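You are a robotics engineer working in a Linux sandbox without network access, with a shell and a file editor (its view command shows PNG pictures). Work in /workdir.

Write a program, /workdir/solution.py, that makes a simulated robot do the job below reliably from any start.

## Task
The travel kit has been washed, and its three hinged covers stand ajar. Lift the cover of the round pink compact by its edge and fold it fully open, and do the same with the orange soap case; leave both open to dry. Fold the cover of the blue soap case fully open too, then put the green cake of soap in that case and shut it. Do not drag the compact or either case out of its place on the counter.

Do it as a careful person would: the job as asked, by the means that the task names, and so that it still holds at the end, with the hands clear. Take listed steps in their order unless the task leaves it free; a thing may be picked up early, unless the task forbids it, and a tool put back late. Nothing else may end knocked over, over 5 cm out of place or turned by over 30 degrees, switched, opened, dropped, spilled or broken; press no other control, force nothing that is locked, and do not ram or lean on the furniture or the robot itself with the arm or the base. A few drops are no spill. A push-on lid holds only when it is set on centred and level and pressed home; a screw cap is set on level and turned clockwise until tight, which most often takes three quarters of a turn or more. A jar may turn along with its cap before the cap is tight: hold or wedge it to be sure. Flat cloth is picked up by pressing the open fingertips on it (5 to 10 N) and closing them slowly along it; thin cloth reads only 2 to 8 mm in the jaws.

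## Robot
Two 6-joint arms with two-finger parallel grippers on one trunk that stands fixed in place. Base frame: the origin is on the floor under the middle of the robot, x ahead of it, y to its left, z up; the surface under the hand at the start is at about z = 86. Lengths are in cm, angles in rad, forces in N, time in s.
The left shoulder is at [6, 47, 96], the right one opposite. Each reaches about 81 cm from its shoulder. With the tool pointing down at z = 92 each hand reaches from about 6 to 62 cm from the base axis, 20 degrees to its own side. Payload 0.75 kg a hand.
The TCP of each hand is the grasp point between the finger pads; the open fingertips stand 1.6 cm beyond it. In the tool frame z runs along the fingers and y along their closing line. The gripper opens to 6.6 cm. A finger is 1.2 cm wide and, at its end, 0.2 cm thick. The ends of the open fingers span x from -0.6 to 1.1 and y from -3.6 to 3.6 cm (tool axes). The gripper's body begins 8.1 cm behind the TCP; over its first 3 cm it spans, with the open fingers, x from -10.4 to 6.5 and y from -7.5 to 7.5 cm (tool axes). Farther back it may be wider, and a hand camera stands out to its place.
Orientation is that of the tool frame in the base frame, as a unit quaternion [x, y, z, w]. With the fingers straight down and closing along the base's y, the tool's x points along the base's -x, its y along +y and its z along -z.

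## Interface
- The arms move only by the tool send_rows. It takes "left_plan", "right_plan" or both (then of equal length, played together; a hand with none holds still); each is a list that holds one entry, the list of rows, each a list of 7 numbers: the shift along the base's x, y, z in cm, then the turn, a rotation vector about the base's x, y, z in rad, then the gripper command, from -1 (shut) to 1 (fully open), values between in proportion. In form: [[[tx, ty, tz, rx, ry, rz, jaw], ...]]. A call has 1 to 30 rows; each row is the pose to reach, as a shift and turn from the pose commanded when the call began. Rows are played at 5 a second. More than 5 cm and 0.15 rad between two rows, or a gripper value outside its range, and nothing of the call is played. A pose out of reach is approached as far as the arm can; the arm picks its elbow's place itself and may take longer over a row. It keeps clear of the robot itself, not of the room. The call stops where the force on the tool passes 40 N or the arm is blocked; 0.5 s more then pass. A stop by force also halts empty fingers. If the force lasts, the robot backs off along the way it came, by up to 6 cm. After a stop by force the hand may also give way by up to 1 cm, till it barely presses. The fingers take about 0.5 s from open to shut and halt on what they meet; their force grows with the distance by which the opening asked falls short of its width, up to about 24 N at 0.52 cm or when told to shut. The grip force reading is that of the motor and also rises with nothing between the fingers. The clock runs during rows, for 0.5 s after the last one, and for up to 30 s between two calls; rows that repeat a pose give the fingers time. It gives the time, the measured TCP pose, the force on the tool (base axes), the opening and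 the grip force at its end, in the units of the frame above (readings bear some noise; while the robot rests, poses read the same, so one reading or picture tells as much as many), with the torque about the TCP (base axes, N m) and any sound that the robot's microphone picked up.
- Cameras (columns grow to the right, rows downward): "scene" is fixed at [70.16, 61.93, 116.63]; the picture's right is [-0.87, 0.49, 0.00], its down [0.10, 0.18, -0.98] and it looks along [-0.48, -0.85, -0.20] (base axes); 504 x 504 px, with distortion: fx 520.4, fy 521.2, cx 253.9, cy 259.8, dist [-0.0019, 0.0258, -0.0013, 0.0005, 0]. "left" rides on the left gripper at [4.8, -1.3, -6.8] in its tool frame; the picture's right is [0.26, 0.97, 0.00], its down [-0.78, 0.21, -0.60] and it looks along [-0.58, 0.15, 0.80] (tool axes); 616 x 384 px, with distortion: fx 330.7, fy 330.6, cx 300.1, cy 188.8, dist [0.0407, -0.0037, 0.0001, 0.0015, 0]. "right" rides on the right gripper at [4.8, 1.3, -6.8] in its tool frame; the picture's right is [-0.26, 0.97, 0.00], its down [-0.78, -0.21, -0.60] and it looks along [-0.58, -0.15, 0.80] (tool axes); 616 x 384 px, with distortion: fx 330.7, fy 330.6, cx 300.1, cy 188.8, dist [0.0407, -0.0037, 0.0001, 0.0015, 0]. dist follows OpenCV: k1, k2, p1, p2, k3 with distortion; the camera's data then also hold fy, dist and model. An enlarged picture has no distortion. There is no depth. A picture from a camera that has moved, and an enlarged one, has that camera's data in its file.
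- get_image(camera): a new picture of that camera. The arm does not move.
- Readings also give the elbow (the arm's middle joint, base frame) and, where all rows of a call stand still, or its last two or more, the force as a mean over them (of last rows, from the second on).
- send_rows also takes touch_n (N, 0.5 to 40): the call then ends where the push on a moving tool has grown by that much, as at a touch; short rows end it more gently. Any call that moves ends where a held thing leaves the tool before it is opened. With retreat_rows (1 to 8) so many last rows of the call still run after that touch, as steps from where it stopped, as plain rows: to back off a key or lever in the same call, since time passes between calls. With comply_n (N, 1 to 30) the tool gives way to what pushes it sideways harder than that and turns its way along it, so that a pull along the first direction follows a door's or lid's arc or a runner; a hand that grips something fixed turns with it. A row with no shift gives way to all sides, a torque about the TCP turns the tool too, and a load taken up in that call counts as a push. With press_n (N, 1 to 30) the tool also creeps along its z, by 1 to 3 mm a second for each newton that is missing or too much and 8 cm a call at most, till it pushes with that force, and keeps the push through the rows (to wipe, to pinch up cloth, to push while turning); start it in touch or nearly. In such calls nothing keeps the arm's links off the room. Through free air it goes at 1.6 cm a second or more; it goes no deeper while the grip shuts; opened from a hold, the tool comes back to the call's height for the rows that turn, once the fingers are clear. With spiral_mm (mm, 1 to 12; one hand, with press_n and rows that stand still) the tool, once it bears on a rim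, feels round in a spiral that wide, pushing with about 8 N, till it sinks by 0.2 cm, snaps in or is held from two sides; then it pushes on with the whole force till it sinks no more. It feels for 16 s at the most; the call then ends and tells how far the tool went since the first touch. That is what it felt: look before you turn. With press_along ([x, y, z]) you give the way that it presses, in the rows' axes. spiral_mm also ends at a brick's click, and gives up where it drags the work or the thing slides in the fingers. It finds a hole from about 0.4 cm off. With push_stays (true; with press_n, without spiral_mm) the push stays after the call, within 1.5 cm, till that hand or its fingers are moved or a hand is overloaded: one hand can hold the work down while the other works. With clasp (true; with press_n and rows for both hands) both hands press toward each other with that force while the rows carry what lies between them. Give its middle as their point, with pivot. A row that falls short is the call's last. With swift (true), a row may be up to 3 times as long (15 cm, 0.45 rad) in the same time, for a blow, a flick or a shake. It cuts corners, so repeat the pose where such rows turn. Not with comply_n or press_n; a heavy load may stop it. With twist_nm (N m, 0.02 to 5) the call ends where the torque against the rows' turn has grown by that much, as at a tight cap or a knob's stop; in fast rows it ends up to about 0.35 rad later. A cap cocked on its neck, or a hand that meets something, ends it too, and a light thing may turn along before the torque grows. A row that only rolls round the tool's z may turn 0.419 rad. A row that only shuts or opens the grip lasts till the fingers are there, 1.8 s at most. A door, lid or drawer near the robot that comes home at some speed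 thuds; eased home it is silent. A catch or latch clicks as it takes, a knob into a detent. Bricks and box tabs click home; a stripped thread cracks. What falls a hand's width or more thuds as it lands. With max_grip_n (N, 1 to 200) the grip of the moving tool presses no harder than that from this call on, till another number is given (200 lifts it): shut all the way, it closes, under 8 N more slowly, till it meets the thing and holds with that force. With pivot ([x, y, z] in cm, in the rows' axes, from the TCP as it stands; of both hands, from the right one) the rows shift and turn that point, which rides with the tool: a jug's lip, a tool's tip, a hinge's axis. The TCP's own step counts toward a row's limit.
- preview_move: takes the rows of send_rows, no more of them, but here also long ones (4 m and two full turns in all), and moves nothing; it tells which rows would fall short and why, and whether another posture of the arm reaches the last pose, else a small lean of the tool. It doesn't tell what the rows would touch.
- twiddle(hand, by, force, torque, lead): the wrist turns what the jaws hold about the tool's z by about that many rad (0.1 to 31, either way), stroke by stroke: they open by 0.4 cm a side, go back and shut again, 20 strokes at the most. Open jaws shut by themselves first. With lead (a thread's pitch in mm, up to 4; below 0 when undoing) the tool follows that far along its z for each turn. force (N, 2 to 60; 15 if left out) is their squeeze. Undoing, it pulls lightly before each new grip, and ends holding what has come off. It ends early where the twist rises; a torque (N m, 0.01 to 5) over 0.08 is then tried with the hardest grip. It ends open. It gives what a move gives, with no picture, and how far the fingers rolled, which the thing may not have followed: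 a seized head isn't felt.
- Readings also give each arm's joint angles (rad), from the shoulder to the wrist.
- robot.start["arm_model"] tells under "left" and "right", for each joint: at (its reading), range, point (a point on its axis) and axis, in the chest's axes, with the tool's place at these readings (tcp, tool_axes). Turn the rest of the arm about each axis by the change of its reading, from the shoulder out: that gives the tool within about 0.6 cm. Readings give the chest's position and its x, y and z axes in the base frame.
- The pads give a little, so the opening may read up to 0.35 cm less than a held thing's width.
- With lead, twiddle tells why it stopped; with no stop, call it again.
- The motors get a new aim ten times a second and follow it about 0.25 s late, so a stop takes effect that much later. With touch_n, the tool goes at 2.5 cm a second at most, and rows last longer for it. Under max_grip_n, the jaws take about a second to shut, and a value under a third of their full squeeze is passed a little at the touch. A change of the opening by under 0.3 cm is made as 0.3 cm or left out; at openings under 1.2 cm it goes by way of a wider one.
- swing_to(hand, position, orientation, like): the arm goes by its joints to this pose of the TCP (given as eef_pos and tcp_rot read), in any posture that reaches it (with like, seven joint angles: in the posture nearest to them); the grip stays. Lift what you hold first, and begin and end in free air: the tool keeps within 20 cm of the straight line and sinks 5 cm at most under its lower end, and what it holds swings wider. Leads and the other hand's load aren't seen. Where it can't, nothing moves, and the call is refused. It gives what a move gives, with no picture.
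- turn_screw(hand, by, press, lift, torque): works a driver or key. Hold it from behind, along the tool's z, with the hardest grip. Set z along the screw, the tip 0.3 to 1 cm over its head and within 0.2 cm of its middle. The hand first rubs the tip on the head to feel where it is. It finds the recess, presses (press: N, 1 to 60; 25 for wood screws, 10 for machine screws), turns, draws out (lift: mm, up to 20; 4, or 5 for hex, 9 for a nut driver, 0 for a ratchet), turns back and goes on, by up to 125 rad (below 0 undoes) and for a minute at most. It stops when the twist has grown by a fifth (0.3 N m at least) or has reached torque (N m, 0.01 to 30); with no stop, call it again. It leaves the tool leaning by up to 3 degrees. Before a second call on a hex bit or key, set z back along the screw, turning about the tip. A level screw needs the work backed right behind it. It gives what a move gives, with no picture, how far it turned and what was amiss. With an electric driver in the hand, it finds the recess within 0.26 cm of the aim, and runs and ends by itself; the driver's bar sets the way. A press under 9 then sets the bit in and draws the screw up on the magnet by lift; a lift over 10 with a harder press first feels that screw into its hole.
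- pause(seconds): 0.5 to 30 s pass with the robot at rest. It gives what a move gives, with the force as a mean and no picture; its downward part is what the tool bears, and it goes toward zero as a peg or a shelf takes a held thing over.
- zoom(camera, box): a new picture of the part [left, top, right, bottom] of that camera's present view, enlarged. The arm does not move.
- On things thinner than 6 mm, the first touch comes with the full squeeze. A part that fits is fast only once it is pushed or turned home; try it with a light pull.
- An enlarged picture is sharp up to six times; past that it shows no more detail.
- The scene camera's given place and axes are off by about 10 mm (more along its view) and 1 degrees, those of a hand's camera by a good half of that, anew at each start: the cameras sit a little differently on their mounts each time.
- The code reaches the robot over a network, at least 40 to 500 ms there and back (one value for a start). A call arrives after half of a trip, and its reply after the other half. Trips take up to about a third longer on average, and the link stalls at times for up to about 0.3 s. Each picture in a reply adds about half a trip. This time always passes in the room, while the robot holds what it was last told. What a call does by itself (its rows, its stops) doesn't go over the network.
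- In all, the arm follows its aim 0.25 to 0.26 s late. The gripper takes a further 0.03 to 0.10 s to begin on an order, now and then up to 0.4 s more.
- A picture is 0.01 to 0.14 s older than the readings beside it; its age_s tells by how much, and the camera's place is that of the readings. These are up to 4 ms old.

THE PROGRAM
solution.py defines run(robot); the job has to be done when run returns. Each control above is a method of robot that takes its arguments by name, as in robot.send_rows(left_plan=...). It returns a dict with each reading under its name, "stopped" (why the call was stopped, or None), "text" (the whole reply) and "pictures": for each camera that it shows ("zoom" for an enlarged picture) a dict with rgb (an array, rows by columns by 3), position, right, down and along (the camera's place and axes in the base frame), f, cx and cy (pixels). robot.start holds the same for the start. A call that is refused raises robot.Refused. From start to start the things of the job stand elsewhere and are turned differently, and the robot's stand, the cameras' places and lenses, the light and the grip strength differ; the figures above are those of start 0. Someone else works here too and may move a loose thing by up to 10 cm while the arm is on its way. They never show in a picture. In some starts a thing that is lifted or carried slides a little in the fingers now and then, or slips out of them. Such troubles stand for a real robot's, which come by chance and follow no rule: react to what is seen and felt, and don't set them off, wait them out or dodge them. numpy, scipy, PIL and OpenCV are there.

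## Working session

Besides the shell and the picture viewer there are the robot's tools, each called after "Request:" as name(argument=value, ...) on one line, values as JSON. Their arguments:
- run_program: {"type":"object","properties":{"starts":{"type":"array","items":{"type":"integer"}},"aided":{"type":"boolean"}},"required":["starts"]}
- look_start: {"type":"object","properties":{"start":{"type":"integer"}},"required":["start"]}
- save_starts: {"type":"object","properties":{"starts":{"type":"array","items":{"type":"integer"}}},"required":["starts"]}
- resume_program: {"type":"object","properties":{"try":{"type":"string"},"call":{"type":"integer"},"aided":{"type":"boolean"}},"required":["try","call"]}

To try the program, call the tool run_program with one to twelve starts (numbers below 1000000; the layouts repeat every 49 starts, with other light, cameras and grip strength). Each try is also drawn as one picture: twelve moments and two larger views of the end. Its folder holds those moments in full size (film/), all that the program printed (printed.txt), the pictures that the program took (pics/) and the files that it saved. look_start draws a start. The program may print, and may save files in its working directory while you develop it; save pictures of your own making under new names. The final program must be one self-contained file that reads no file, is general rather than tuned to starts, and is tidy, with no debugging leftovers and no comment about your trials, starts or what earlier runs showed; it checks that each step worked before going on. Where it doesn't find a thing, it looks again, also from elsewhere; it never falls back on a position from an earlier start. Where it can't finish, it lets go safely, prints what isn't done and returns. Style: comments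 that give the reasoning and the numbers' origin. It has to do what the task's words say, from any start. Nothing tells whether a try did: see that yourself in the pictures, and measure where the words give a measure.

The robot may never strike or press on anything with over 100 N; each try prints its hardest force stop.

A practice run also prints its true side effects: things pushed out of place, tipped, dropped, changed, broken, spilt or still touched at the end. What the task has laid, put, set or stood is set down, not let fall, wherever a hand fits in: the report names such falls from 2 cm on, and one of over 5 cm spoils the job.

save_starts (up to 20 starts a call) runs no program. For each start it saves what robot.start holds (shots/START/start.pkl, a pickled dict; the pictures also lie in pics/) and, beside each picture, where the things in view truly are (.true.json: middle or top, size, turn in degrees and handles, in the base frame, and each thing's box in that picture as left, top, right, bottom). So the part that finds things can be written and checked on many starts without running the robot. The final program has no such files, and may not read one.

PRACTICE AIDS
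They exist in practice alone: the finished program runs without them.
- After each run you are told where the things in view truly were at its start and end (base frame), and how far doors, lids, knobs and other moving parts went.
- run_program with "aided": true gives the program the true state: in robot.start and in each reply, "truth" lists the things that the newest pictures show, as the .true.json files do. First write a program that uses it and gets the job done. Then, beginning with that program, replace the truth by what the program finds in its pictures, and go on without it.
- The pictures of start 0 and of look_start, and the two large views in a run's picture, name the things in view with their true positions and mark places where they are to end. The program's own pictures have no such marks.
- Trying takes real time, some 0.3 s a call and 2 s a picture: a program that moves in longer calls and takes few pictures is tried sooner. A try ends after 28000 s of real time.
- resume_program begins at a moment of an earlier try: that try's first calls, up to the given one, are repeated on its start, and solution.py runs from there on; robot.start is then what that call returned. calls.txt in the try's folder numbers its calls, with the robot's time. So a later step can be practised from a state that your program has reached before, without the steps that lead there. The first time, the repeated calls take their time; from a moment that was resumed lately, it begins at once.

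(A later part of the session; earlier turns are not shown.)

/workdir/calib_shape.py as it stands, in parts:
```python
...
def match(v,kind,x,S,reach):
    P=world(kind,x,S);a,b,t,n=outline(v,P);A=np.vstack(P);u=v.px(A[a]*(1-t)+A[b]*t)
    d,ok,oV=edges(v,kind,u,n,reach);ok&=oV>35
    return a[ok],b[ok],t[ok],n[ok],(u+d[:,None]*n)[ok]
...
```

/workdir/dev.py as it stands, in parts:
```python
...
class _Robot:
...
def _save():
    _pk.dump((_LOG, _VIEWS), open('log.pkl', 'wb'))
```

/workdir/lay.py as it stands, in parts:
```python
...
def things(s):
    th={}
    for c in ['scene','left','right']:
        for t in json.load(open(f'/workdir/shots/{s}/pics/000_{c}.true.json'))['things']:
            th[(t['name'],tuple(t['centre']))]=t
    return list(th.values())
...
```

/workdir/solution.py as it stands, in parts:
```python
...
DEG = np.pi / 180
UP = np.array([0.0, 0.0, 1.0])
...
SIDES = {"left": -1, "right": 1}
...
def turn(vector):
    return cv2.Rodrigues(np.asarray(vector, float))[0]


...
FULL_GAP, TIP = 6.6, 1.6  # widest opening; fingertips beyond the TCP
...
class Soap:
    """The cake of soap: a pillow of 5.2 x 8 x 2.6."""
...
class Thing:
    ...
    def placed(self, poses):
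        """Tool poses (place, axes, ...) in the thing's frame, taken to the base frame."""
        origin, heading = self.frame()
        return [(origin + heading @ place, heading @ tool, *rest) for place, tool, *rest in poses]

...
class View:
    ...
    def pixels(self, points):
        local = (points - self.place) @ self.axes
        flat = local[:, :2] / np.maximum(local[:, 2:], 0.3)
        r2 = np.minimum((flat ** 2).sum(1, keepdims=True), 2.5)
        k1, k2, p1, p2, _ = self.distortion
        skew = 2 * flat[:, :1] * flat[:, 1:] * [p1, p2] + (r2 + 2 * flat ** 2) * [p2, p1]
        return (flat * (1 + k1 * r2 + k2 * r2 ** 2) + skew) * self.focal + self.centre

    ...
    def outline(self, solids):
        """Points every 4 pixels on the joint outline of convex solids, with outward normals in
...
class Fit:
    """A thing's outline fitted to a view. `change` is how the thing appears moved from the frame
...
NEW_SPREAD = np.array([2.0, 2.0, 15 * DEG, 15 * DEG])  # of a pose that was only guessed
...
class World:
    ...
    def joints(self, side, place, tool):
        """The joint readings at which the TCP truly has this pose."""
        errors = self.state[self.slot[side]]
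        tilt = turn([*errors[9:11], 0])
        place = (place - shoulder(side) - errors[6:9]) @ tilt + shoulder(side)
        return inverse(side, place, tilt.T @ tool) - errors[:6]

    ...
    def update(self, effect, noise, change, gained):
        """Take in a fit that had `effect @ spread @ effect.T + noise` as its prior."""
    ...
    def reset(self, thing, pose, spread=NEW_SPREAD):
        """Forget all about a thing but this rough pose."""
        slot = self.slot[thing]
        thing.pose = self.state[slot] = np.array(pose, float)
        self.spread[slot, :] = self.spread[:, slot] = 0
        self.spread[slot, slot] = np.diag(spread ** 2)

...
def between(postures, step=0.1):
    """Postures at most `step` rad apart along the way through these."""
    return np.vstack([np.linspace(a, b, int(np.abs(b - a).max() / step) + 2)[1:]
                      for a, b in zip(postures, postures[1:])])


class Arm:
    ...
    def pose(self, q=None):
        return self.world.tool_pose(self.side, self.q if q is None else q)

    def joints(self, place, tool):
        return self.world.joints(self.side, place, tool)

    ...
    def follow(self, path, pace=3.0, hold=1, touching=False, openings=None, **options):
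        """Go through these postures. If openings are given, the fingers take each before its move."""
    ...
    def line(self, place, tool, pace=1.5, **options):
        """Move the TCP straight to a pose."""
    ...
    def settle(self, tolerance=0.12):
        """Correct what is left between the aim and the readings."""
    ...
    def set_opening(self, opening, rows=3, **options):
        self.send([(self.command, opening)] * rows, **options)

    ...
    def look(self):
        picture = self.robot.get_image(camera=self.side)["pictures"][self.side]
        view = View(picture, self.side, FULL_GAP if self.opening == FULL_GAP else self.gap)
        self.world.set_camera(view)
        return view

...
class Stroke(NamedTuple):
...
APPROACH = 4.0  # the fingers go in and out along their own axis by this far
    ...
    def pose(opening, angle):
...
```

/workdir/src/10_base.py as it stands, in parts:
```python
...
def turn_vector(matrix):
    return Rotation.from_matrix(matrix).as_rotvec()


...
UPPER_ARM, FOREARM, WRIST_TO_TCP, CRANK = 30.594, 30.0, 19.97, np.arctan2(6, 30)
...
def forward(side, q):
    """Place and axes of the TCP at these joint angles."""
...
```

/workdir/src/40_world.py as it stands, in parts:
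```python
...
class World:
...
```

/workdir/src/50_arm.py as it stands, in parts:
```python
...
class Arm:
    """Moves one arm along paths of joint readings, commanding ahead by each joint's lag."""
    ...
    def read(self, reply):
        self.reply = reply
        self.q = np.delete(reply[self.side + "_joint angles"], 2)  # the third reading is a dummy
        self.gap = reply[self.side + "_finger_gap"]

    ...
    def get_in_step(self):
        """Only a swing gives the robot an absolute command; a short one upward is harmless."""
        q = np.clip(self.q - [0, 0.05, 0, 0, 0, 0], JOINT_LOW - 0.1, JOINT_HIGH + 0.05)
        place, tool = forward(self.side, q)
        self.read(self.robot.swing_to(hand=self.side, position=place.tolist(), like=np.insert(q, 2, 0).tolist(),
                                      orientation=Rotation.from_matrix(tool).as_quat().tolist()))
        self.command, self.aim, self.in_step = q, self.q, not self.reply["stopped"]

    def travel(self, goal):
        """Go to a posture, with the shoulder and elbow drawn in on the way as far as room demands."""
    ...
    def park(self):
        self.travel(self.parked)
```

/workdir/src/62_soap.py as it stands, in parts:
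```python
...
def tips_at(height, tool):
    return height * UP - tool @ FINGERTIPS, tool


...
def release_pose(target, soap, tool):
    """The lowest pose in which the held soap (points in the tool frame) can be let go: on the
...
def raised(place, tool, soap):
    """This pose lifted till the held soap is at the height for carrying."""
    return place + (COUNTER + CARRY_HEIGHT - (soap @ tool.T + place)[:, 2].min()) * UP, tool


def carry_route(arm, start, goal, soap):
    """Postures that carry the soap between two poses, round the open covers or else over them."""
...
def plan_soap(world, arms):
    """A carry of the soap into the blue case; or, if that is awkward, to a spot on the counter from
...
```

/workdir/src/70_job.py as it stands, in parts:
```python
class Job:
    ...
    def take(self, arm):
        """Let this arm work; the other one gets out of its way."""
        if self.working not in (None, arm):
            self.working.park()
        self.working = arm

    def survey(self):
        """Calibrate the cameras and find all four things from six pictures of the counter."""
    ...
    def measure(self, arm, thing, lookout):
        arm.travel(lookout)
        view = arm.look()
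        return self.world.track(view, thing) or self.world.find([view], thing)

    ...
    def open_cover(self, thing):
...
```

```bash
cd /workdir; cat >> src/70_job.py <<'E'

    def soap_in_hand(self, arm, grip):
        """Where the soap truly sits in the hand (the TCP's pose in its frame), from a picture."""
        view, (place, tool) = arm.look(), arm.pose()
        heading = tool @ grip[1].T
        spread = np.zeros((7, 7))
        spread[:3, :3] = tool @ np.diag([0.7, 0.15, 0.5]) ** 2 @ tool.T
        spread[3:6, 3:6] = tool @ np.diag(np.array([5, 12, 3]) * DEG) ** 2 @ tool.T
        spread[6, 6] = 1
        origin = place - heading @ grip[0]
        fit = Fit(view, self.world.soap, origin, heading, 0, spread, reaches=(40, 28, 18, 12, 8, 5, 5))
        print('in hand q %.2f seen %.2f' % (fit.quality, fit.seen), fit.change[:3] @ tool, fit.change[3:6] @ tool / DEG)
        _overlay(view, fit.solids, 'hand')
        heading = turn(fit.change[3:6]) @ heading
        return ((place - origin - fit.change[:3]) @ heading, heading.T @ tool), view

    def carry(self, carry):
        arm, world = carry.arm, self.world
        grip = tips_at(GRIP_HEIGHT, carry.take)
        (place, tool), = world.soap.placed([grip])
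        arm.follow(between([arm.aim, arm.joints(place - APPROACH * tool[:, 2], tool)], 0.3), pace=2)
        arm.line(place - 2 * tool[:, 2], tool)
        arm.settle()
        arm.line(place, tool, pace=0.7)
        arm.settle()
        arm.set_opening(0, rows=4, max_grip_n=15)
        print('gap', arm.gap)
        self.soap_in_hand(arm, grip)
        soap = (Soap.base - grip[0]) @ grip[1]
        start = raised(place, tool, soap)
        goal = raised(*release_pose(carry.target, soap, carry.leave), soap)
        arm.line(*start)
        arm.follow(carry_route(arm, start, goal, soap), pace=2)
        arm.settle()
        grip, view = self.soap_in_hand(arm, grip)
        soap = (Soap.base - grip[0]) @ grip[1]
        place, tool = release_pose(carry.target, soap, carry.leave)
        arm.line(place + UP, tool, pace=0.7)
        arm.settle()
        arm.line(place, tool, pace=0.5)
        arm.follow([arm.aim], openings=[RELEASE_GAP], touching=True)
        arm.follow([arm.aim], openings=[RELEASE_GAP - 0.3], touching=True)
        arm.line(place + 1.5 * UP, tool)
        arm.line(place + 1.5 * UP - APPROACH * tool[:, 2], tool)
        arm.set_opening(FULL_GAP, max_grip_n=200)
        world.reset(world.soap, [*carry.target.pose[:3], 0], NEW_SPREAD / 3)

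    def put_soap_in(self):
        carry, lookout = plan_soap(self.world, self.arms)
        self.take(carry.arm)
        self.measure(carry.arm, self.world.soap, lookout)
        self.carry(carry)
        lookout = carry.arm.lookout(self.world.blue, carry.arm.aim)[1]
        self.measure(carry.arm, self.world.blue, lookout)
        self.measure(carry.arm, self.world.soap, lookout)
E
cat >> dev.py <<'E'
def _overlay(view, solids, tag):
    im = np.ascontiguousarray(view.rgb[..., ::-1])
    for u in view.pixels(view.outline(solids)[0]):
        if abs(u).max() < 2000: cv2.circle(im, tuple(np.round(u).astype(int)), 1, (0, 255, 255), -1)
    cv2.imwrite('ov%02d_%s.jpg' % (view.k, tag), im)
_SNAP = {}
def _snap():
    J = _JOB[0]; W = J.world
    _SNAP[_N[0]] = _pk.dumps((W.state, W.spread, [t.pose for t in W.things], [{k: v for k, v in a.__dict__.items() if k not in ('robot', 'world', 'reply')} for a in J.arms], None if J.working is None else J.working.side, _T['t']))
    _pk.dump(_SNAP, open('snap.pkl', 'wb'))
_measure = Job.measure
def _m(s, *a, **k):
    r = _measure(s, *a, **k); _snap(); return r
Job.measure = _m
def _restore(robot):
    import base64
    r = _Robot(robot); st, sp, poses, arms, w, _T['t'] = _pk.loads(base64.b64decode(_STATE)); _N[0] = _CALL
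    class R: start = {s + '_joint angles': [0] * 7 for s in SIDES} | {s + '_finger_gap': 0 for s in SIDES}
    J = Job(R); J.robot = r; _JOB.append(J); J.world.state, J.world.spread = st, sp; _VIEWS.extend([None] * 50)
    for t, p in zip(J.world.things, poses): t.pose = p
    for a, d in zip(J.arms, arms):
        a.__dict__.update(d); a.robot = r
        if a.side == w: J.working = a
    return J
E
cat > build.sh <<'E'
#!/bin/bash
# ./build.sh exp [run call] : core + hooks + exp.py (+ state of that run at that call); ./build.sh dev : core + hooks ; ./build.sh : final
cd /workdir
case "$1" in
exp) cat src/*.py dev.py exp.py > solution.py
  [ -n "$2" ] && python3 -c "
import pickle,base64;print('_CALL=$3;_STATE=%r'%base64.b64encode(pickle.load(open('runs/$2/snap.pkl','rb'))[$3]))" >> solution.py;;
dev) cat src/*.py dev.py devrun.py > solution.py;;
*) cat src/*.py > solution.py;;
esac
python3 -m py_compile solution.py && rm -rf __pycache__
E
cat > exp.py <<'E'
def run(robot):
    try:
        J = Job(_Robot(robot)); _JOB.append(J); J.survey()
        for t in J.world.things[:3]:
            _VERB[0] = [t]
            J.open_cover(t)
        _VERB[0] = [J.world.soap, J.world.blue]
        J.put_soap_in()
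    finally: _save()
E
./build.sh exp
```

```text
(no output)
```

Request:
run_program(starts=[0], aided=true)

```text
start 0: the program crashed; ended at 343 s after 176 calls; force stops 1, the hardest at 40 N; side effects: soap case tipped; soap case was pushed out of place; soap cake is still touched; soap case was dropped, not set down; picture: runs/013_start0/film.png
truly, at the start (base frame, cm): compact lid middle [47.8, -25.0, 90.0], turned to 50.0 degrees (shut 0.0, open 125.0); soap case lid middle [57.1, -5.5, 91.5], turned to 29.8 degrees (shut 0.0, open 130.0); soap case lid middle [37.0, 8.0, 91.5], turned to 29.8 degrees (shut 0.0, open 130.0); cake of soap middle [37.7, -12.3, 87.3], turned 107.0 degrees; soap case middle [56.8, -6.1, 87.6], turned -30.0 degrees; soap case middle [36.3, 8.0, 87.6], turned -90.0 degrees; powder compact middle [46.3, -25.0, 86.5], turned -90.0 degrees; press stud middle [56.6, 16.5, 86.7], turned -96.0 degrees; press stud middle [56.5, 19.2, 86.7], turned -100.0 degrees; press stud middle [56.8, 21.8, 86.7], turned -88.0 degrees; press stud middle [59.1, 16.6, 86.7], turned -91.0 degrees; stud tray middle [58.9, 18.0, 86.7], turned -90.0 degrees; press stud middle [59.1, 19.4, 86.7], turned -100.0 degrees; press stud middle [59.2, 21.9, 86.7], turned -99.0 degrees; tailor chalk middle [54.9, 30.9, 86.3], turned 20.0 degrees; measuring jug middle [56.2, -50.0, 93.2], turned -60.0 degrees
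truly, at the end (base frame, cm): compact lid middle [52.7, -24.2, 89.8], turned to 125.0 degrees (shut 0.0, open 125.0); soap case lid middle [60.0, -0.3, 91.6], turned to 130.0 degrees (shut 0.0, open 130.0); soap case lid middle [15.8, 51.7, 0.9], turned to 127.6 degrees (shut 0.0, open 130.0); cake of soap middle [57.0, -5.5, 91.2], turned 148.0 degrees; soap case middle [56.9, -5.5, 87.6], turned -31.0 degrees; powder compact middle [47.0, -24.8, 86.5], turned -84.0 degrees; press stud middle [56.6, 16.5, 86.7], turned -96.0 degrees; press stud middle [59.1, 16.6, 86.7], turned -91.0 degrees; stud tray middle [58.9, 18.0, 86.7], turned -90.0 degrees; press stud middle [56.5, 19.2, 86.7], turned -100.0 degrees; press stud middle [59.1, 19.4, 86.7], turned -100.0 degrees; press stud middle [56.8, 21.8, 86.7], turned -88.0 degrees; press stud middle [59.2, 21.9, 86.7], turned -99.0 degrees; dosing cup middle [66.2, -34.0, 89.0], turned 0.0 degrees; press lever middle [72.7, 9.0, 114.3], turned to -0.0 degrees (shut 0.0, open 38.0); stud press middle [84.4, 9.0, 97.3], turned -90.0 degrees
truly, parts that move: compact lid turns from 0 (shut) to 125 (open) degrees: 50 at the start, 50 to 125 on the way, 125 at the end; soap case lid turns from 0 (shut) to 130 (open) degrees: 29.8 at the start, 29.8 to 29.8 on the way, 29.8 at the end; soap case lid turns from 0 (shut) to 130 (open) degrees: 29.8 at the start, 29.8 to 29.8 on the way, 29.8 at the end; platform top drawer slides from 0 (shut) to 346 (open) mm: 0 at the start, 0 to 0 on the way, 0 at the end; platform third drawer slides from 0 (shut) to 346 (open) mm: 0 at the start, 0 to 0 on the way, 0 at the end; soap case lid turns from 0 (shut) to 130 (open) degrees: 29.8 at the start, 29.8 to 29.8 on the way, 29.8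 at the end; soap case lid turns from 0 (shut) to 130 (open) degrees: 35.3 at the start, 35.3 to 35.3 on the way, 35.3 at the end; soap case lid turns from 0 (shut) to 130 (open) degrees: 37.1 at the start, 37.1 to 37.1 on the way, 37.1 at the end
87.3 107 0 0 | 56.9 -5.5 87.6 -31 0 130 |
#163 e[-1  0  0] gap 6.6/6.6 F[0 0 3] g0 37.7 -12.3 87.3 107 0 0 | 56.9 -5.5 87.6 -31 0 130 |
#164 e[ 1 -1  2] gap 6.6/6.6 F[3 5 6] g0 37.7 -12.3 87.3 107 0 0 | 56.9 -5.5 87.6 -31 0 130 |
#165 e[2 2 3] gap 6.6/6.6 F[-11 -18  -2] g0 37.7 -12.3 87.3 107 0 0 | 56.9 -5.5 87.6 -31 0 130 |
#166 e[-1 -2 -1] gap 6.6/6.6 F[4 5 5] g0 37.7 -12.3 87.3 107 0 0 | 56.9 -5.5 87.6 -31 0 130 |
#167 e[0 0 1] gap 6.6/6.6 F[-12 -15  -1] g0 37.7 -12.3 87.3 107 0 0 | 56.9 -5.5 87.6 -31 0 130 |
gap 5.08
in hand q 0.83 seen 0.58 [-0.    0.06  0.14] [-0.98  0.49  0.49]
#170 e[-2  0 -3] gap 5.1/0.0 F[ -1  -2 -11] g15 37.4 -12.5 91 107 0 0 | 56.9 -5.5 87.6 -31 0 130 |
#172 e[-1  1 -2] gap 5.1/0.0 F[-23 -20  -5] g14 57 -5.4 91.6 149 16 0 | 56.9 -5.5 87.6 -31 0 130 |
#173 e[ 0  1 -8] gap 5.1/0.0 F[26 25  0] g15 57 -5.3 91 148 16 0 | 56.9 -5.5 87.6 -31 0 130 |
#174 e[0 0 1] gap 5.1/0.0 F[-8 -7 -8] g14 57 -5.4 91.9 148 16 0 | 56.9 -5.5 87.6 -31 0 130 |
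in hand q 0.85 seen 0.59 [-0.02  0.01  0.13] [ 0.92 -0.29  0.78]
  #176 STOP stopped in row 5 (right hand): the force on the tool passed its limit at 40 N (the readings are from after the stop); the commanded pose is now the measured one
#176 e[0 0 0] gap 5.1/0.0 F[-27 -24  -6] g15 57 -5.5 91.2 148 16 0 | 56.9 -5.5 87.6 -31 0 130 |
Traceback (most recent call last):
  File "solution.py", line 1341, in run
    J.put_soap_in()
    ~~~~~~~~~~~~~^^
  File "solution.py", line 1243, in put_soap_in
    self.carry(carry)
    ~~~~~~~~~~^^^^^^^
  File "solution.py", line 1229, in carry
    arm.line(place + UP, tool, pace=0.7)
    ~~~~~~~~^^^^^^^^^^^^^^^^^^^^^^^^^^^^
  File "solution.py", line 798, in line
    self.follow(path, pace=pace, **options)
    ~~~~~~~~~~~^^^^^^^^^^^^^^^^^^^^^^^^^^^^
  File "solution.py", line 1285, in _f
    try: _follow(s, path, *a, **k)
         ~~~~~~~^^^^^^^^^^^^^^^^^^
  File "solution.py", line 784, in follow
    self.send(steps[first:first + 18], **options)
    ~~~~~~~~~^^^^^^^^^^^^^^^^^^^^^^^^^^^^^^^^^^^^
  File "solution.py", line 757, in send
    raise Blocked(self.reply["stopped"])
<run_path>.Blocked: stopped in row 5 (right hand): the force on the tool passed its limit at 40 N (the readings are from after the stop); the commanded pose is now the measured one
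```

```bash
cd /workdir; cat runs/013_start0/printed.txt | cut -c1-150 | sed -n '1,165p' | grep -v Traceback | awk 'NR<=135'
```

```text
plan right [ 0.   -1.   -1.   50.    0.28  2.98  0.29  0.23  0.02]
#19 e[0 2 0] gap 6.6/6.6 F[19  3  2] g0 46.3 -25 86.5 -90 0 50 |
 #20 view 6 pink compact q 0.84 seen 1.00 est [ 46.39 -25.49 270.28  49.25] chg [ 0.02  0.18 -0.17] true [46.3, -25.0, 86.5, -90.0, 0, 50.0]
#22 e[ 3 -2  1] gap 0.0/0.0 F[17  2 -2] g16 46.3 -25 86.5 -90 0 50 |
#23 e[0 1 0] gap 0.0/0.0 F[ 3 -1  6] g17 46.3 -25 86.5 -90 0 50 |
#24 e[ 1 -1 -1] gap 0.0/0.0 F[-14  -1  -1] g16 46.3 -25 86.5 -90 0 50 |
#25 e[-1  1 -1] gap 0.0/0.0 F[16  1 -4] g16 46.3 -25 86.5 -90 0 50 |
#26 e[-1  0 -1] gap 0.0/0.0 F[16  2 -4] g17 46.3 -25 86.5 -90 0 50 |
#27 e[-2  0  1] gap 0.0/0.0 F[ 1 -2  5] g17 46.3 -25 86.5 -90 0 50 |
#28 e[2 2 8] gap 0.0/0.0 F[-2 -2 15] g16 46.6 -24.8 86.5 -90 0 50 |
#29 e[2 2 9] gap 1.3/1.3 F[13  0  3] g0 46.3 -24.7 86.5 -86 0 58.6 |
#30 e[3 2 9] gap 1.6/1.7 F[12  1  3] g0 46.3 -24.8 86.5 -86 0 58.6 |
#31 e[2 2 9] gap 2.0/2.0 F[13  2  2] g0 46.3 -24.8 86.5 -86 0 58.5 |
#32 e[ 2  2 10] gap 2.4/2.4 F[10  2  1] g0 46.3 -24.8 86.5 -86 0 60.4 |
#33 e[2 1 9] gap 2.7/2.8 F[-16  -2  11] g0 46.3 -24.8 86.5 -86 0 64.4 |
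#34 e[2 2 9] gap 3.1/3.2 F[-16  -2  12] g0 46.3 -24.8 86.5 -86 0 68.3 |
#35 e[2 1 9] gap 3.5/3.5 F[-16  -3  10] g0 46.3 -24.8 86.5 -86 0 73.5 |
#36 e[2 1 9] gap 3.8/3.9 F[-17  -2  11] g0 46.3 -24.8 86.5 -86 0 79.2 |
#37 e[2 2 8] gap 4.2/4.3 F[-17  -2  10] g0 46.3 -24.7 86.5 -86 0 86.2 |
#38 e[2 2 9] gap 4.6/4.7 F[-17  -2  10] g0 46.3 -24.8 86.5 -86 0 93.2 |
#39 e[2 2 9] gap 5.0/5.0 F[-18  -2  11] g0 46.3 -24.7 86.5 -86 0 102.5 |
#40 e[1 2 9] gap 5.4/5.4 F[-18  -2  11] g0 46.2 -24.7 86.5 -86 0 115.5 |
#41 e[1 3 9] gap 5.7/5.8 F[-17  -2  11] g0 46.3 -24.6 86.5 -86 0 125 |
#42 e[ 1  4 11] gap 6.0/6.2 F[-18  -2  12] g0 46.7 -24.6 86.7 -86 4 125 |
#43 e[2 1 1] gap 5.3/5.4 F[-2  0 -8] g0 47 -24.8 86.5 -85 0 125 |
#44 e[0 1 0] gap 5.3/5.4 F[ 5  2 -8] g0 47 -24.8 86.5 -84 0 125 |
#45 e[-1  1  0] gap 5.3/5.4 F[ -1  -1 -10] g0 47 -24.8 86.5 -84 0 125 |
#47 e[0 1 3] gap 6.6/6.6 F[10  0 -2] g0 47 -24.8 86.5 -84 0 125 |
 #48 view 7 pink compact q 0.78 seen 1.00 est [ 46.89 -25.28 274.54 125.29] chg [ 0.7   0.17 -0.01] true [47.0, -24.8, 86.5, -84.0, 0, 125.0]
plan right [ 0.    1.   -1.    0.    0.29  3.12  0.29  0.07  0.02]
#50 e[ 0 -3 -4] gap 6.6/6.6 F[ -2 -22   0] g0 36.3 8 87.6 -90 0 29.8 |
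 #51 view 8 orange case q 0.89 seen 1.00 est [ 36.24   7.59 -90.47  29.64] chg [ 0.03 -0.11 -0.14] true [36.3, 8.0, 87.6, -90.0, 0, 29.8]
#53 e[ 0  0 -4] gap 0.0/0.0 F[ -6 -29  -2] g18 36.3 8 87.6 -90 0 29.8 |
#54 e[-1 -1 -3] gap 0.0/0.0 F[ -6 -20   1] g18 36.3 8 87.6 -90 0 29.8 |
#55 e[1 1 0] gap 0.0/0.0 F[ 0  6 -6] g18 36.3 8 87.6 -90 0 29.8 |
#56 e[1 1 1] gap 0.0/0.0 F[ 6 25 -4] g18 36.3 8 87.6 -90 0 29.8 |
#57 e[0 0 0] gap 0.0/0.0 F[ 8 33 -3] g19 36.3 8 87.6 -90 0 29.8 |
#58 e[0 0 0] gap 0.0/0.0 F[ -6 -18   2] g18 36.3 8 87.6 -90 0 29.8 |
#59 e[1 2 6] gap 0.0/0.0 F[ -3 -10   7] g18 36.4 8 87.6 -90 0 29.8 |
#60 e[1 1 6] gap 1.2/1.3 F[3 4 8] g0 36.4 8 87.6 -90 0 35.3 |
#61 e[1 1 7] gap 1.6/1.7 F[ 0 -2 -5] g0 36.3 7.9 87.6 -90 0 37.1 |
#62 e[0 0 6] gap 2.0/2.1 F[-1  2 -3] g0 36.2 7.9 87.6 -90 0 40.1 |
#63 e[-1  0  7] gap 2.5/2.5 F[ 0  8 -3] g0 36.1 7.8 87.6 -90 0 43.8 |
#64 e[-1  0  7] gap 2.9/2.9 F[ 0  6 -2] g0 36.1 7.8 87.6 -90 0 46.6 |
#65 e[-1 -1  7] gap 3.2/3.3 F[ -4 -12  -4] g0 36.2 7.8 87.6 -91 0 49.7 |
#66 e[0 0 9] gap 3.7/3.7 F[ -4 -16  -6] g0 36.3 7.8 87.7 -91 1 52.2 |
#67 e[-3  1  7] gap 4.0/4.1 F[ -9 -27   4] g0 36.3 7.9 87.6 -91 0 55.6 |
#68 e[-1  0  7] gap 4.4/4.5 F[ -8 -29   5] g0 36.3 7.9 87.6 -91 0 58.9 |
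#69 e[-1 -1 -3] gap 3.7/3.7 F[-2 -6 -8] g0 36.3 7.8 87.6 -91 0 58.9 |
#70 e[-1  0 -2] gap 3.7/3.7 F[ 1 -2 -8] g0 36.3 7.8 87.6 -91 0 58.9 |
#71 e[-2 -1  1] gap 3.7/3.7 F[ 3 26  1] g0 36.3 7.8 87.6 -91 0 58.9 |
#73 e[-3 -1  2] gap 6.6/6.6 F[ 0  2 -5] g0 36.3 7.8 87.6 -91 0 58.9 |
 #74 view 9 orange case q 0.90 seen 1.00 est [ 36.17   7.39 -91.87  59.26] chg [-0.06 -0.22  0.03] true [36.3, 7.8, 87.6, -91.0, 0, 58.9]
plan left [ 3.   -1.    1.    6.    1.49  4.43  0.72  0.02  0.02]
#76 e[1 1 3] gap 6.6/6.6 F[13  2 10] g0 36.3 7.8 87.6 -91 0 58.9 |
#78 e[-3 -1 -1] gap 6.6/6.6 F[ 0 -2  5] g0 36.3 7.8 87.6 -91 0 58.9 |
 #79 view 10 orange case q 0.74 seen 1.00 est [ 36.53   7.35 -92.12  58.8 ] chg [ 0.49  0.43 -0.25] true [36.3, 7.8, 87.6, -91.0, 0, 58.9]
#81 e[-2  1 -1] gap 0.0/0.0 F[-6 13  1] g18 36.3 7.8 87.6 -91 0 58.9 |
#82 e[-1  1 -3] gap 0.0/0.0 F[-2  2  5] g17 36.3 7.8 87.6 -91 0 58.9 |
#83 e[ 2 -1  3] gap 0.0/0.0 F[ 2  0 -8] g18 36.3 7.8 87.6 -91 0 58.9 |
#84 e[-1 -1  1] gap 0.0/0.0 F[ 2 -2  5] g17 36.3 7.8 87.6 -91 0 58.9 |
#85 e[-1  0  0] gap 0.0/0.0 F[ 2 -3  4] g18 36.3 7.8 87.6 -91 0 58.9 |
#86 e[-1  0  0] gap 0.0/0.0 F[-5  9  2] g18 36.3 7.8 87.6 -91 0 58.9 |
#87 e[ 0 -1  3] gap 0.0/0.0 F[ 1 -5  8] g17 36.3 7.8 87.6 -91 0 58.9 |
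#88 e[2 0 4] gap 1.3/1.3 F[-6 13  3] g0 36.2 7.9 87.6 -91 0 61.9 |
#89 e[1 0 3] gap 1.6/1.7 F[-6 13  3] g0 36.2 7.9 87.6 -91 0 61.8 |
#90 e[2 0 2] gap 2.0/2.1 F[-6 14  3] g0 36.2 7.9 87.6 -91 0 65.4 |
#91 e[1 0 3] gap 2.4/2.4 F[-6 11  4] g0 36.1 7.9 87.6 -91 0 69.5 |
#92 e[ 1 -1  2] gap 2.8/2.8 F[-6  8  6] g0 36.1 7.9 87.6 -91 0 73.5 |
#93 e[1 0 2] gap 2.9/3.2 F[-2  2  5] g0 36.1 7.9 87.6 -91 1 76.1 |
#94 e[-1  0  2] gap 3.2/3.6 F[-6  8  6] g0 36.1 7.8 87.7 -91 2 79 |
#95 e[-2 -2  3] gap 3.5/4.0 F[-9 13  4] g0 36.4 7.7 87.9 -92 5 81.9 |
#96 e[-2 -4  5] gap 3.7/4.3 F[-7  7  6] g0 36.7 7.6 88 -92 8 84.9 |
#97 e[-3 -4  5] gap 3.9/4.7 F[-3 -5 10] g0 37 7.5 88.1 -92 10 87.1 |
#98 e[-4 -5  6] gap 4.1/5.1 F[-4  0  7] g0 37.2 7.4 88.2 -92 12 88.9 |
#99 e[0 0 0] gap 3.9/4.3 F[  6 -15  -4] g0 37.5 7.7 88.5 -90 10 88.8 |
#100 e[0 2 1] gap 3.9/4.3 F[ 1  0 -9] g0 35.2 7.8 92.1 -90 10 88.8 |
#101 e[1 0 0] gap 3.9/4.3 F[  6 -14  -1] g0 28.1 11.5 96.7 -90 10 88.8 |
#103 e[ 0  1 -1] gap 5.0/6.6 F[  6 -14  -1] g0 28.9 12.6 96.2 -77 32 130 |
 #104 view 11 orange case LOST est [ 36.53   7.35 -92.12 130.  ] chg  true [28.9, 12.6, 96.2, -77.0, 32, 130.0]
plan right [ 0.    1.   -1.    6.    0.38  2.83  0.11  0.21  0.02]
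#106 e[ 0  0 -2] gap 5.1/6.6 F[ 4 -2 -4] g0 56.8 -6.1 87.6 -30 0 29.8 |
#108 e[-3 -4 -3] gap 6.6/6.6 F[-14  -7   1] g0 56.8 -6.1 87.6 -30 0 29.8 |
 #109 view 12 blue case q 0.87 seen 1.00 est [ 57.01  -6.84 -30.76  30.27] chg [ 0.19 -0.15 -0.02] true [56.8, -6.1, 87.6, -30.0, 0, 29.8]
#111 e[-1 -2 -2] gap 0.0/0.0 F[-15 -10   3] g18 56.8 -6.1 87.6 -30 0 29.8 |
#112 e[-1  0 -1] gap 0.0/0.0 F[-16 -12   3] g18 56.8 -6.1 87.6 -30 0 29.8 |
#113 e[ 0  0 -1] gap 0.0/0.0 F[-16 -10   2] g19 56.8 -6.1 87.6 -30 0 29.8 |
#114 e[ 0 -2  0] gap 0.0/0.0 F[-16 -11   4] g18 56.8 -6.1 87.6 -30 0 29.8 |
#115 e[3 1 7] gap 0.0/0.0 F[3 1 9] g18 57 -5.9 87.6 -30 0 29.8 |
  #116 ['heard: thud']
#116 e[ 6 -1 11] gap 1.3/1.3 F[9 6 0] g0 56.9 -6.1 87.6 -30 0 37.1 |
  #117 ['heard: thud']
#117 e[ 3  2 11] gap 1.7/1.7 F[ 6  3 -2] g0 56.9 -5.8 87.6 -31 0 37.2 |
#118 e[3 1 8] gap 2.0/2.1 F[-14  -9   8] g0 57 -5.7 87.6 -31 0 38.3 |
#119 e[2 1 7] gap 2.4/2.5 F[-13  -6   7] g0 57 -5.7 87.6 -31 0 41.8 |
#120 e[2 1 8] gap 2.8/2.9 F[-17 -12   7] g0 56.9 -5.7 87.6 -32 0 44.7 |
#121 e[2 2 8] gap 3.1/3.3 F[-16 -11   7] g0 56.9 -5.7 87.6 -31 0 47.3 |
#122 e[2 1 7] gap 3.6/3.6 F[-16 -11   5] g0 56.9 -5.7 87.6 -31 0 50.7 |
#123 e[2 0 8] gap 4.0/4.0 F[-18 -11   6] g0 56.9 -5.7 87.6 -32 0 54.4 |
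#124 e[2 0 8] gap 4.4/4.4 F[-16 -11   5] g0 56.9 -5.7 87.6 -32 0 57.9 |
#125 e[ 0  0 -1] gap 3.6/3.6 F[-1 -2 -6] g0 56.8 -5.7 87.6 -32 0 57.9 |
#126 e[ 3 -2 -6] gap 3.6/3.6 F[17 11 -4] g0 56.8 -5.7 87.6 -32 0 57.9 |
#127 e[ 2  0 -2] gap 3.6/3.6 F[18  9 -3] g0 56.8 -5.7 87.6 -32 0 57.9 |
#129 e[ 0  0 -1] gap 6.6/6.6 F[18  9 -2] g0 56.8 -5.7 87.6 -32 0 57.9 |
 #130 view 13 blue case q 0.85 seen 1.00 est [ 57.01  -6.51 -32.69  58.45] chg [0.01 0.38 0.02] true [56.8, -5.7, 87.6, -32.0, 0, 57.9]
plan right [ 3.    1.   -1.    6.    1.41  4.38  0.36  0.04  0.02]
#131 e[ 0  1 -1] gap 6.6/6.6 F[-20 -12  -5] g0 56.8 -5.7 87.6 -32 0 57.9 |
 #132 view 14 blue case q 0.94 seen 1.00 est [ 57.06  -6.55 -32.64  58.36] chg [ 0.04 -0.11  0.01] true [56.8, -5.7, 87.6, -32.0, 0, 57.9]
#134 e[-1  0 -3] gap 0.0/0.0 F[-18 -14   0] g18 56.8 -5.7 87.6 -32 0 57.9 |
#135 e[2 0 1] gap 0.0/0.0 F[-20 -15   0] g18 56.8 -5.7 87.6 -32 0 57.9 |
#136 e[-2 -1 -5] gap 0.0/0.0 F[7 3 4] g17 56.8 -5.7 87.6 -32 0 57.9 |
#137 e[ 0  0 10] gap 0.0/0.0 F[23 16 -2] g18 56.8 -5.7 87.6 -32 0 57.9 |
#138 e[0 0 1] gap 0.0/0.0 F[-21 -14  -1] g18 56.8 -5.7 87.6 -32 0 57.9 |
#139 e[1 2 1] gap 0.0/0.0 F[-20 -15   1] g18 56.8 -5.7 87.6 -32 0 57.9 |
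#140 e[2 2 5] gap 0.0/0.0 F[8 4 7] g18 56.8 -5.7 87.6 -32 0 57.9 |
#141 e[0 1 4] gap 1.3/1.3 F[-22 -16   0] g0 56.4 -6.1 87.6 -30 0 62.5 |
#142 e[0 1 3] gap 1.7/1.7 F[-23 -16   0] g0 56.3 -6.1 87.6 -30 0 62.8 |
#143 e[-1  1  3] gap 2.1/2.1 F[-22 -15   0] g0 56.3 -6.2 87.6 -31 0 67.1 |
#144 e[-2  2  3] gap 2.5/2.4 F[-21 -15   0] g0 56.3 -6.2 87.6 -31 0 71.7 |
#145 e[-1  1  4] gap 2.8/2.8 F[-21 -16   1] g0 56.4 -6.1 87.6 -31 1 75.9 |
#146 e[-1  1  4] gap 3.1/3.2 F[-22 -17   0] g0 56.5 -5.9 87.8 -31 3 78.1 |
#147 e[-1  1  5] gap 3.4/3.6 F[-22 -17   0] g0 56.7 -5.6 87.9 -31 5 80.2 |
#148 e[1 2 8] gap 4.0/4.0 F[-22 -17   1] g0 57 -5.3 87.9 -31 5 84 |
#149 e[0 2 8] gap 4.2/4.3 F[-23 -18   2] g0 57 -5.3 87.9 -31 5 89.9 |
#150 e[0 2 8] gap 4.6/4.7 F[-18 -13   3] g0 57.1 -5.2 87.9 -31 5 130 |
#151 e[0 0 8] gap 5.1/5.1 F[-22 -16   0] g0 56.9 -5.5 87.6 -31 0 130 |
#152 e[-1  0  1] gap 4.3/4.3 F[ -1  -2 -10] g0 56.9 -5.5 87.6 -31 0 130 |
#153 e[ 0 -2  0] gap 4.3/4.3 F[23 17 -1] g0 56.9 -5.5 87.6 -31 0 130 |
#154 e[-2  3 -2] gap 4.3/4.3 F[22 13  0] g0 56.9 -5.5 87.6 -31 0 130 |
#156 e[-1 -1 -2] gap 6.6/6.6 F[ 6  5 -5] g0 56.9 -5.5 87.6 -31 0 130 |
 #157 view 15 blue case q 0.95 seen 0.89 est [ 57.17  -6.43 -31.86 129.66] chg [0.13 0.13 0.06] true [56.9, -5.5, 87.6, -31.0, 0, 130.0]
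#158 e[-1  1  2] gap 6.6/6.6 F[ 5  2 -7] g0 37.7 -12.3 87.3 107 0 0 | 56.9 -5.5 87.6 -31 0 130 |
 #159 view 16 soap q 0.96 seen 1.00 est [ 37.82 -12.78 107.08   0.  ] chg [ 0.07 -0.1   0.07] true [37.7, -12.3, 87.3, 107.0, 0, 0]
#160 e[3 4 4] gap 6.6/6.6 F[3 3 7] g0 37.7 -12.3 87.3 107 0 0 | 56.9 -5.5 87.6 -31 0 130 |
#161 e[3 2 1] gap 6.6/6.6 F[4 7 6] g0 37.7 -12.3 87.3 107 0 0 | 56.9 -5.5 87.6 -31 0 130 |
```

View /workdir/runs/013_start0/film.png

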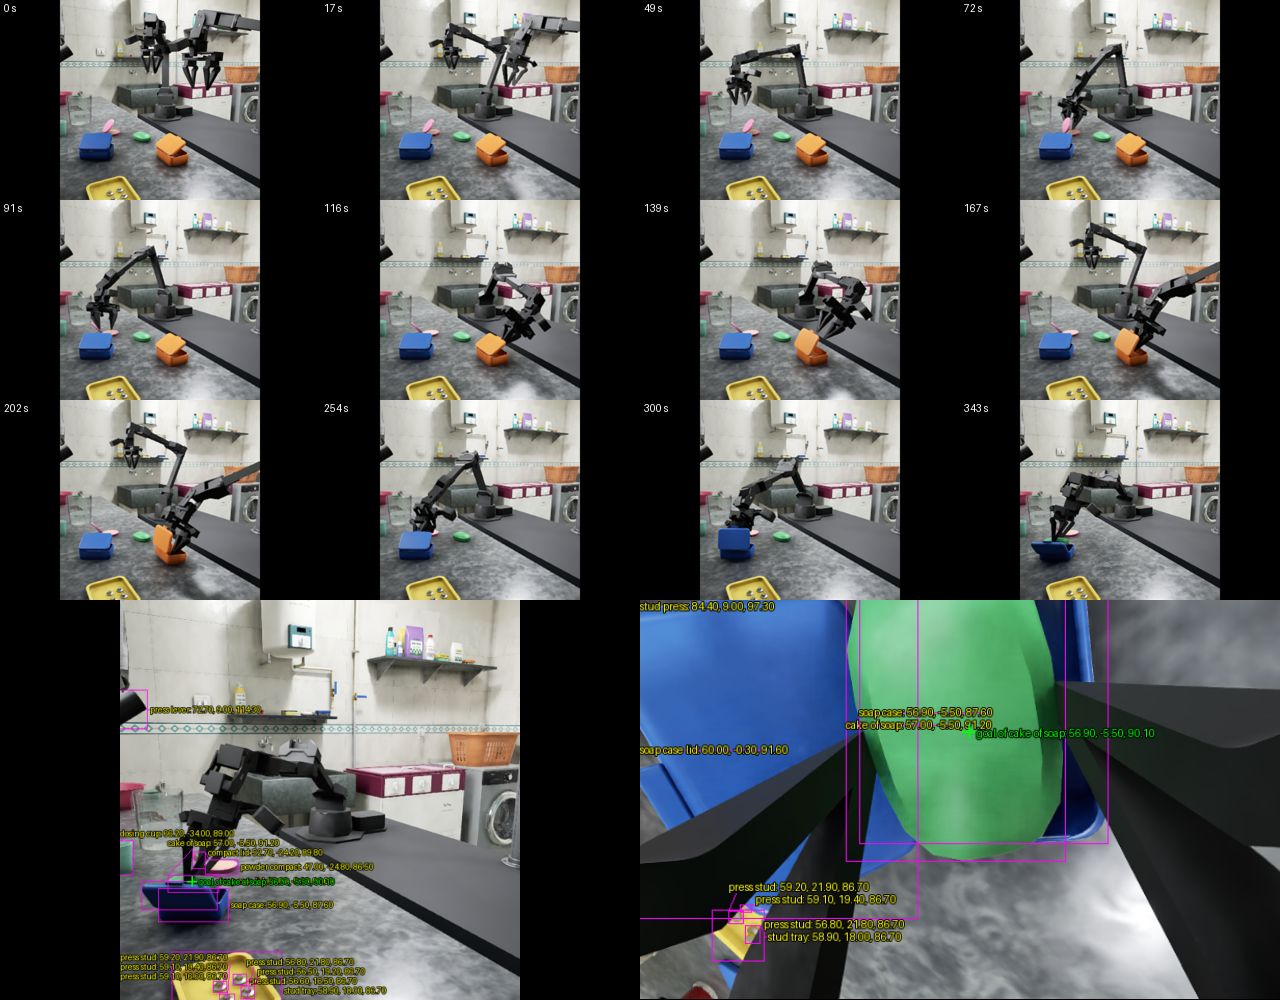

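```bash
cd /workdir
cat > tforce.py <<'E'
import pickle,sys,re,glob
exec(''.join(open(f).read() for f in sorted(glob.glob('src/*.py'))))
np.set_printoptions(precision=2,suppress=True,linewidth=200)
rows=[]
for d in sys.argv[1:]:
    LOG,V=pickle.load(open(d+'/log.pkl','rb'));F={}
    for l in open(d+'/printed.txt'):
        m=re.match(r'#(\d+) e.*F\[(.*?)\]',l)
        if m: F[int(m[1])]=np.array(m[2].split(),float)
    for n,side,aim,cmd,q,fw,touch,_ in LOG:
        if n in F and not touch:
            p,T=forward(side,q);J=np.array([np.r_[(forward(side,q+e*1e-5)[0]-p)/100,turn_vector(forward(side,q+e*1e-5)[1]@T.T)]/1e-5 for e in np.eye(6)]).T
            rows.append((side,q[2]-CRANK,np.linalg.norm(F[n]),fw,F[n],J,n,q))
for side in('left','right'):
    R=sorted([r for r in rows if r[0]==side],key=lambda r:r[1])
    for r in R[:45:1 if side=='right' else 4]: print(side,'#%d bend %.2f |F| %.0f'%(r[6],r[1],r[2]),r[3][:3],'F*lever %.2f'%(r[2]*0.3*np.sin(r[1]/2)),'q',r[7])
pickle.dump(rows,open('v/force.pkl','wb'))
E
python3 tforce.py runs/012_start0 runs/013_start0
```

```text
left #70 bend 0.71 |F| 24 [1 1 0] F*lever 2.49 q [ 1.29  0.8   0.91 -0.78  1.76 -0.13]
left #55 bend 0.85 |F| 20 [0 1 0] F*lever 2.52 q [ 1.27  0.77  1.05 -0.72  1.65 -0.07]
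left #73 bend 1.06 |F| 20 [1 0 1] F*lever 3.10 q [ 1.36  0.52  1.26 -0.69  1.73 -0.04]
left #86 bend 1.45 |F| 10 [0 1 0] F*lever 2.09 q [ 1.12  0.44  1.65 -0.69  0.98 -0.1 ]
left #76 bend 1.48 |F| 13 [0 0 1] F*lever 2.65 q [-0.   -0.42  1.68 -0.01  1.89  0.  ]
left #78 bend 1.58 |F| 5 [1 1 1] F*lever 1.15 q [ 1.26  0.12  1.77 -0.61  1.2  -0.13]
right #172 bend 0.18 |F| 31 [0 1 0] F*lever 0.84 q [ 0.74  1.02  0.38 -0.17  1.39 -1.81]
right #174 bend 0.18 |F| 13 [0 0 1] F*lever 0.36 q [ 0.74  1.01  0.38 -0.16  1.39 -1.8 ]
right #173 bend 0.20 |F| 36 [0 0 1] F*lever 1.06 q [ 0.74  1.02  0.39 -0.16  1.37 -1.8 ]
right #176 bend 0.28 |F| 37 [0 0 1] F*lever 1.51 q [ 0.74  0.98  0.47 -0.16  1.33 -1.8 ]
right #70 bend 0.66 |F| 8 [1 0 0] F*lever 0.81 q [ 1.36  0.82  0.86 -0.77  1.33 -0.04]
right #58 bend 0.72 |F| 19 [0 1 0] F*lever 2.02 q [ 1.35  0.88  0.92 -0.83  1.24  0.07]
right #55 bend 0.73 |F| 8 [0 0 0] F*lever 0.91 q [ 1.36  0.85  0.93 -0.81  1.25  0.07]
right #56 bend 0.73 |F| 26 [1 0 1] F*lever 2.78 q [ 1.36  0.85  0.93 -0.81  1.25  0.07]
right #53 bend 0.73 |F| 30 [0 1 0] F*lever 3.20 q [ 1.39  0.83  0.93 -0.8   1.3   0.07]
right #54 bend 0.73 |F| 21 [0 1 0] F*lever 2.25 q [ 1.36  0.85  0.93 -0.81  1.26  0.07]
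right #57 bend 0.74 |F| 34 [1 0 1] F*lever 3.69 q [ 1.36  0.85  0.94 -0.81  1.26  0.07]
right #184 bend 0.86 |F| 28 [1 0 1] F*lever 3.46 q [ 0.77  0.68  1.06 -0.28  0.85  1.64]
right #153 bend 0.86 |F| 29 [0 0 1] F*lever 3.59 q [ 0.62  0.68  1.06  0.24  0.82 -2.02]
right #133 bend 0.88 |F| 30 [0 0 1] F*lever 3.81 q [ 0.76  0.7   1.08  0.78  1.12 -1.77]
right #139 bend 0.91 |F| 25 [1 1 0] F*lever 3.31 q [ 0.62  0.74  1.11  0.28  0.7  -2.07]
right #170 bend 0.94 |F| 25 [0 1 0] F*lever 3.46 q [ 0.74  0.72  1.14 -0.29  0.73  1.65]
right #158 bend 0.94 |F| 9 [1 0 0] F*lever 1.20 q [ 0.92  0.41  1.14 -0.19  1.71 -0.98]
right #135 bend 0.97 |F| 25 [1 1 0] F*lever 3.49 q [ 0.61  0.69  1.16  0.27  0.7  -2.08]
right #169 bend 0.97 |F| 23 [0 1 0] F*lever 3.29 q [ 0.75  0.68  1.17 -0.3   0.74  1.67]
right #138 bend 0.97 |F| 25 [1 1 0] F*lever 3.54 q [ 0.62  0.69  1.17  0.27  0.7  -2.08]
right #168 bend 0.98 |F| 25 [0 1 0] F*lever 3.50 q [ 0.75  0.68  1.18 -0.3   0.74  1.67]
right #136 bend 0.98 |F| 9 [1 1 1] F*lever 1.21 q [ 0.62  0.69  1.18  0.27  0.7  -2.08]
right #110 bend 0.98 |F| 6 [0 1 0] F*lever 0.87 q [ 0.72  0.56  1.18  0.66  1.09 -2.24]
right #185 bend 0.98 |F| 26 [1 0 1] F*lever 3.73 q [ 0.89  0.52  1.18 -0.33  0.94  1.76]
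right #137 bend 0.98 |F| 28 [1 0 0] F*lever 3.98 q [ 0.62  0.67  1.18  0.28  0.69 -2.08]
right #134 bend 0.99 |F| 28 [0 0 1] F*lever 3.95 q [ 0.72  0.56  1.19  0.66  1.1  -2.24]
right #106 bend 0.99 |F| 8 [1 0 0] F*lever 1.15 q [0.97 0.44 1.19 0.4  1.02 1.36]
right #187 bend 0.99 |F| 11 [1 0 1] F*lever 1.53 q [ 0.89  0.51  1.19 -0.33  0.93  1.76]
right #160 bend 0.99 |F| 8 [1 1 1] F*lever 1.17 q [ 0.95  0.56  1.19 -0.19  1.52 -0.9 ]
right #136 bend 1.00 |F| 22 [0 0 1] F*lever 3.16 q [ 0.72  0.56  1.19  0.66  1.09 -2.24]
right #164 bend 1.00 |F| 22 [0 1 0] F*lever 3.21 q [ 0.89  0.51  1.19 -0.34  0.93  1.76]
right #78 bend 1.00 |F| 22 [1 1 0] F*lever 3.19 q [0.96 0.45 1.2  0.41 1.02 1.35]
right #104 bend 1.00 |F| 9 [1 0 0] F*lever 1.30 q [0.96 0.45 1.2  0.41 1.02 1.36]
right #167 bend 1.03 |F| 8 [0 1 1] F*lever 1.22 q [ 0.76  0.61  1.23 -0.3   0.75  1.67]
right #134 bend 1.04 |F| 23 [1 1 0] F*lever 3.40 q [ 0.61  0.62  1.24  0.28  0.7  -2.09]
right #154 bend 1.05 |F| 26 [0 0 1] F*lever 3.85 q [ 0.5   0.48  1.25  0.32  0.86 -2.17]
right #131 bend 1.05 |F| 24 [1 1 0] F*lever 3.60 q [ 0.5   0.47  1.25  0.33  0.86 -2.19]
right #156 bend 1.06 |F| 9 [0 0 1] F*lever 1.41 q [ 0.5   0.47  1.26  0.32  0.86 -2.18]
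right #170 bend 1.06 |F| 11 [1 0 0] F*lever 1.70 q [ 0.93  0.53  1.26 -0.2   1.5  -0.9 ]
right #71 bend 1.06 |F| 26 [1 0 1] F*lever 3.98 q [ 1.46  0.56  1.26 -0.82  1.29  0.17]
right #50 bend 1.06 |F| 22 [1 1 0] F*lever 3.36 q [ 1.45  0.57  1.26 -0.81  1.29  0.16]
right #73 bend 1.06 |F| 5 [1 0 1] F*lever 0.82 q [ 1.46  0.56  1.26 -0.83  1.29  0.17]
right #161 bend 1.07 |F| 10 [0 1 1] F*lever 1.53 q [ 0.94  0.56  1.26 -0.19  1.44 -0.89]
right #162 bend 1.07 |F| 7 [1 1 1] F*lever 1.03 q [ 0.94  0.56  1.27 -0.2   1.46 -0.89]
right #163 bend 1.07 |F| 3 [0 1 1] F*lever 0.46 q [ 0.94  0.57  1.27 -0.2   1.46 -0.89]
```

```bash
cd /workdir; cp exp.py exp_full.py; cat > exp.py <<'E'
def run(robot):
    W = World()
    for side in SIDES:
        arm = Arm(robot, W, side); arm.park()
        post = lambda b: np.array([1.0, 1.15 - b / 2 - CRANK, b + CRANK, 0, 1.3, 0])
        arm.travel(post(1.3)); out = side[0]
        for b in (1.0, 0.8, 0.6, 0.4, 0.25, 0.4, 0.6, 0.8, 1.0):
            try: arm.follow([post(b)], pace=1.0); out += ' %.0f' % np.linalg.norm(arm.reply[side + '_wrist_force'])
            except Blocked:
                out += ' STOP@%.2f(%.0f)' % (arm.q[2] - CRANK, np.linalg.norm(arm.reply[side + '_wrist_force'])); arm.get_in_step()
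        print(out); arm.park()
E
./build.sh exp
```

```text
(no output)
```

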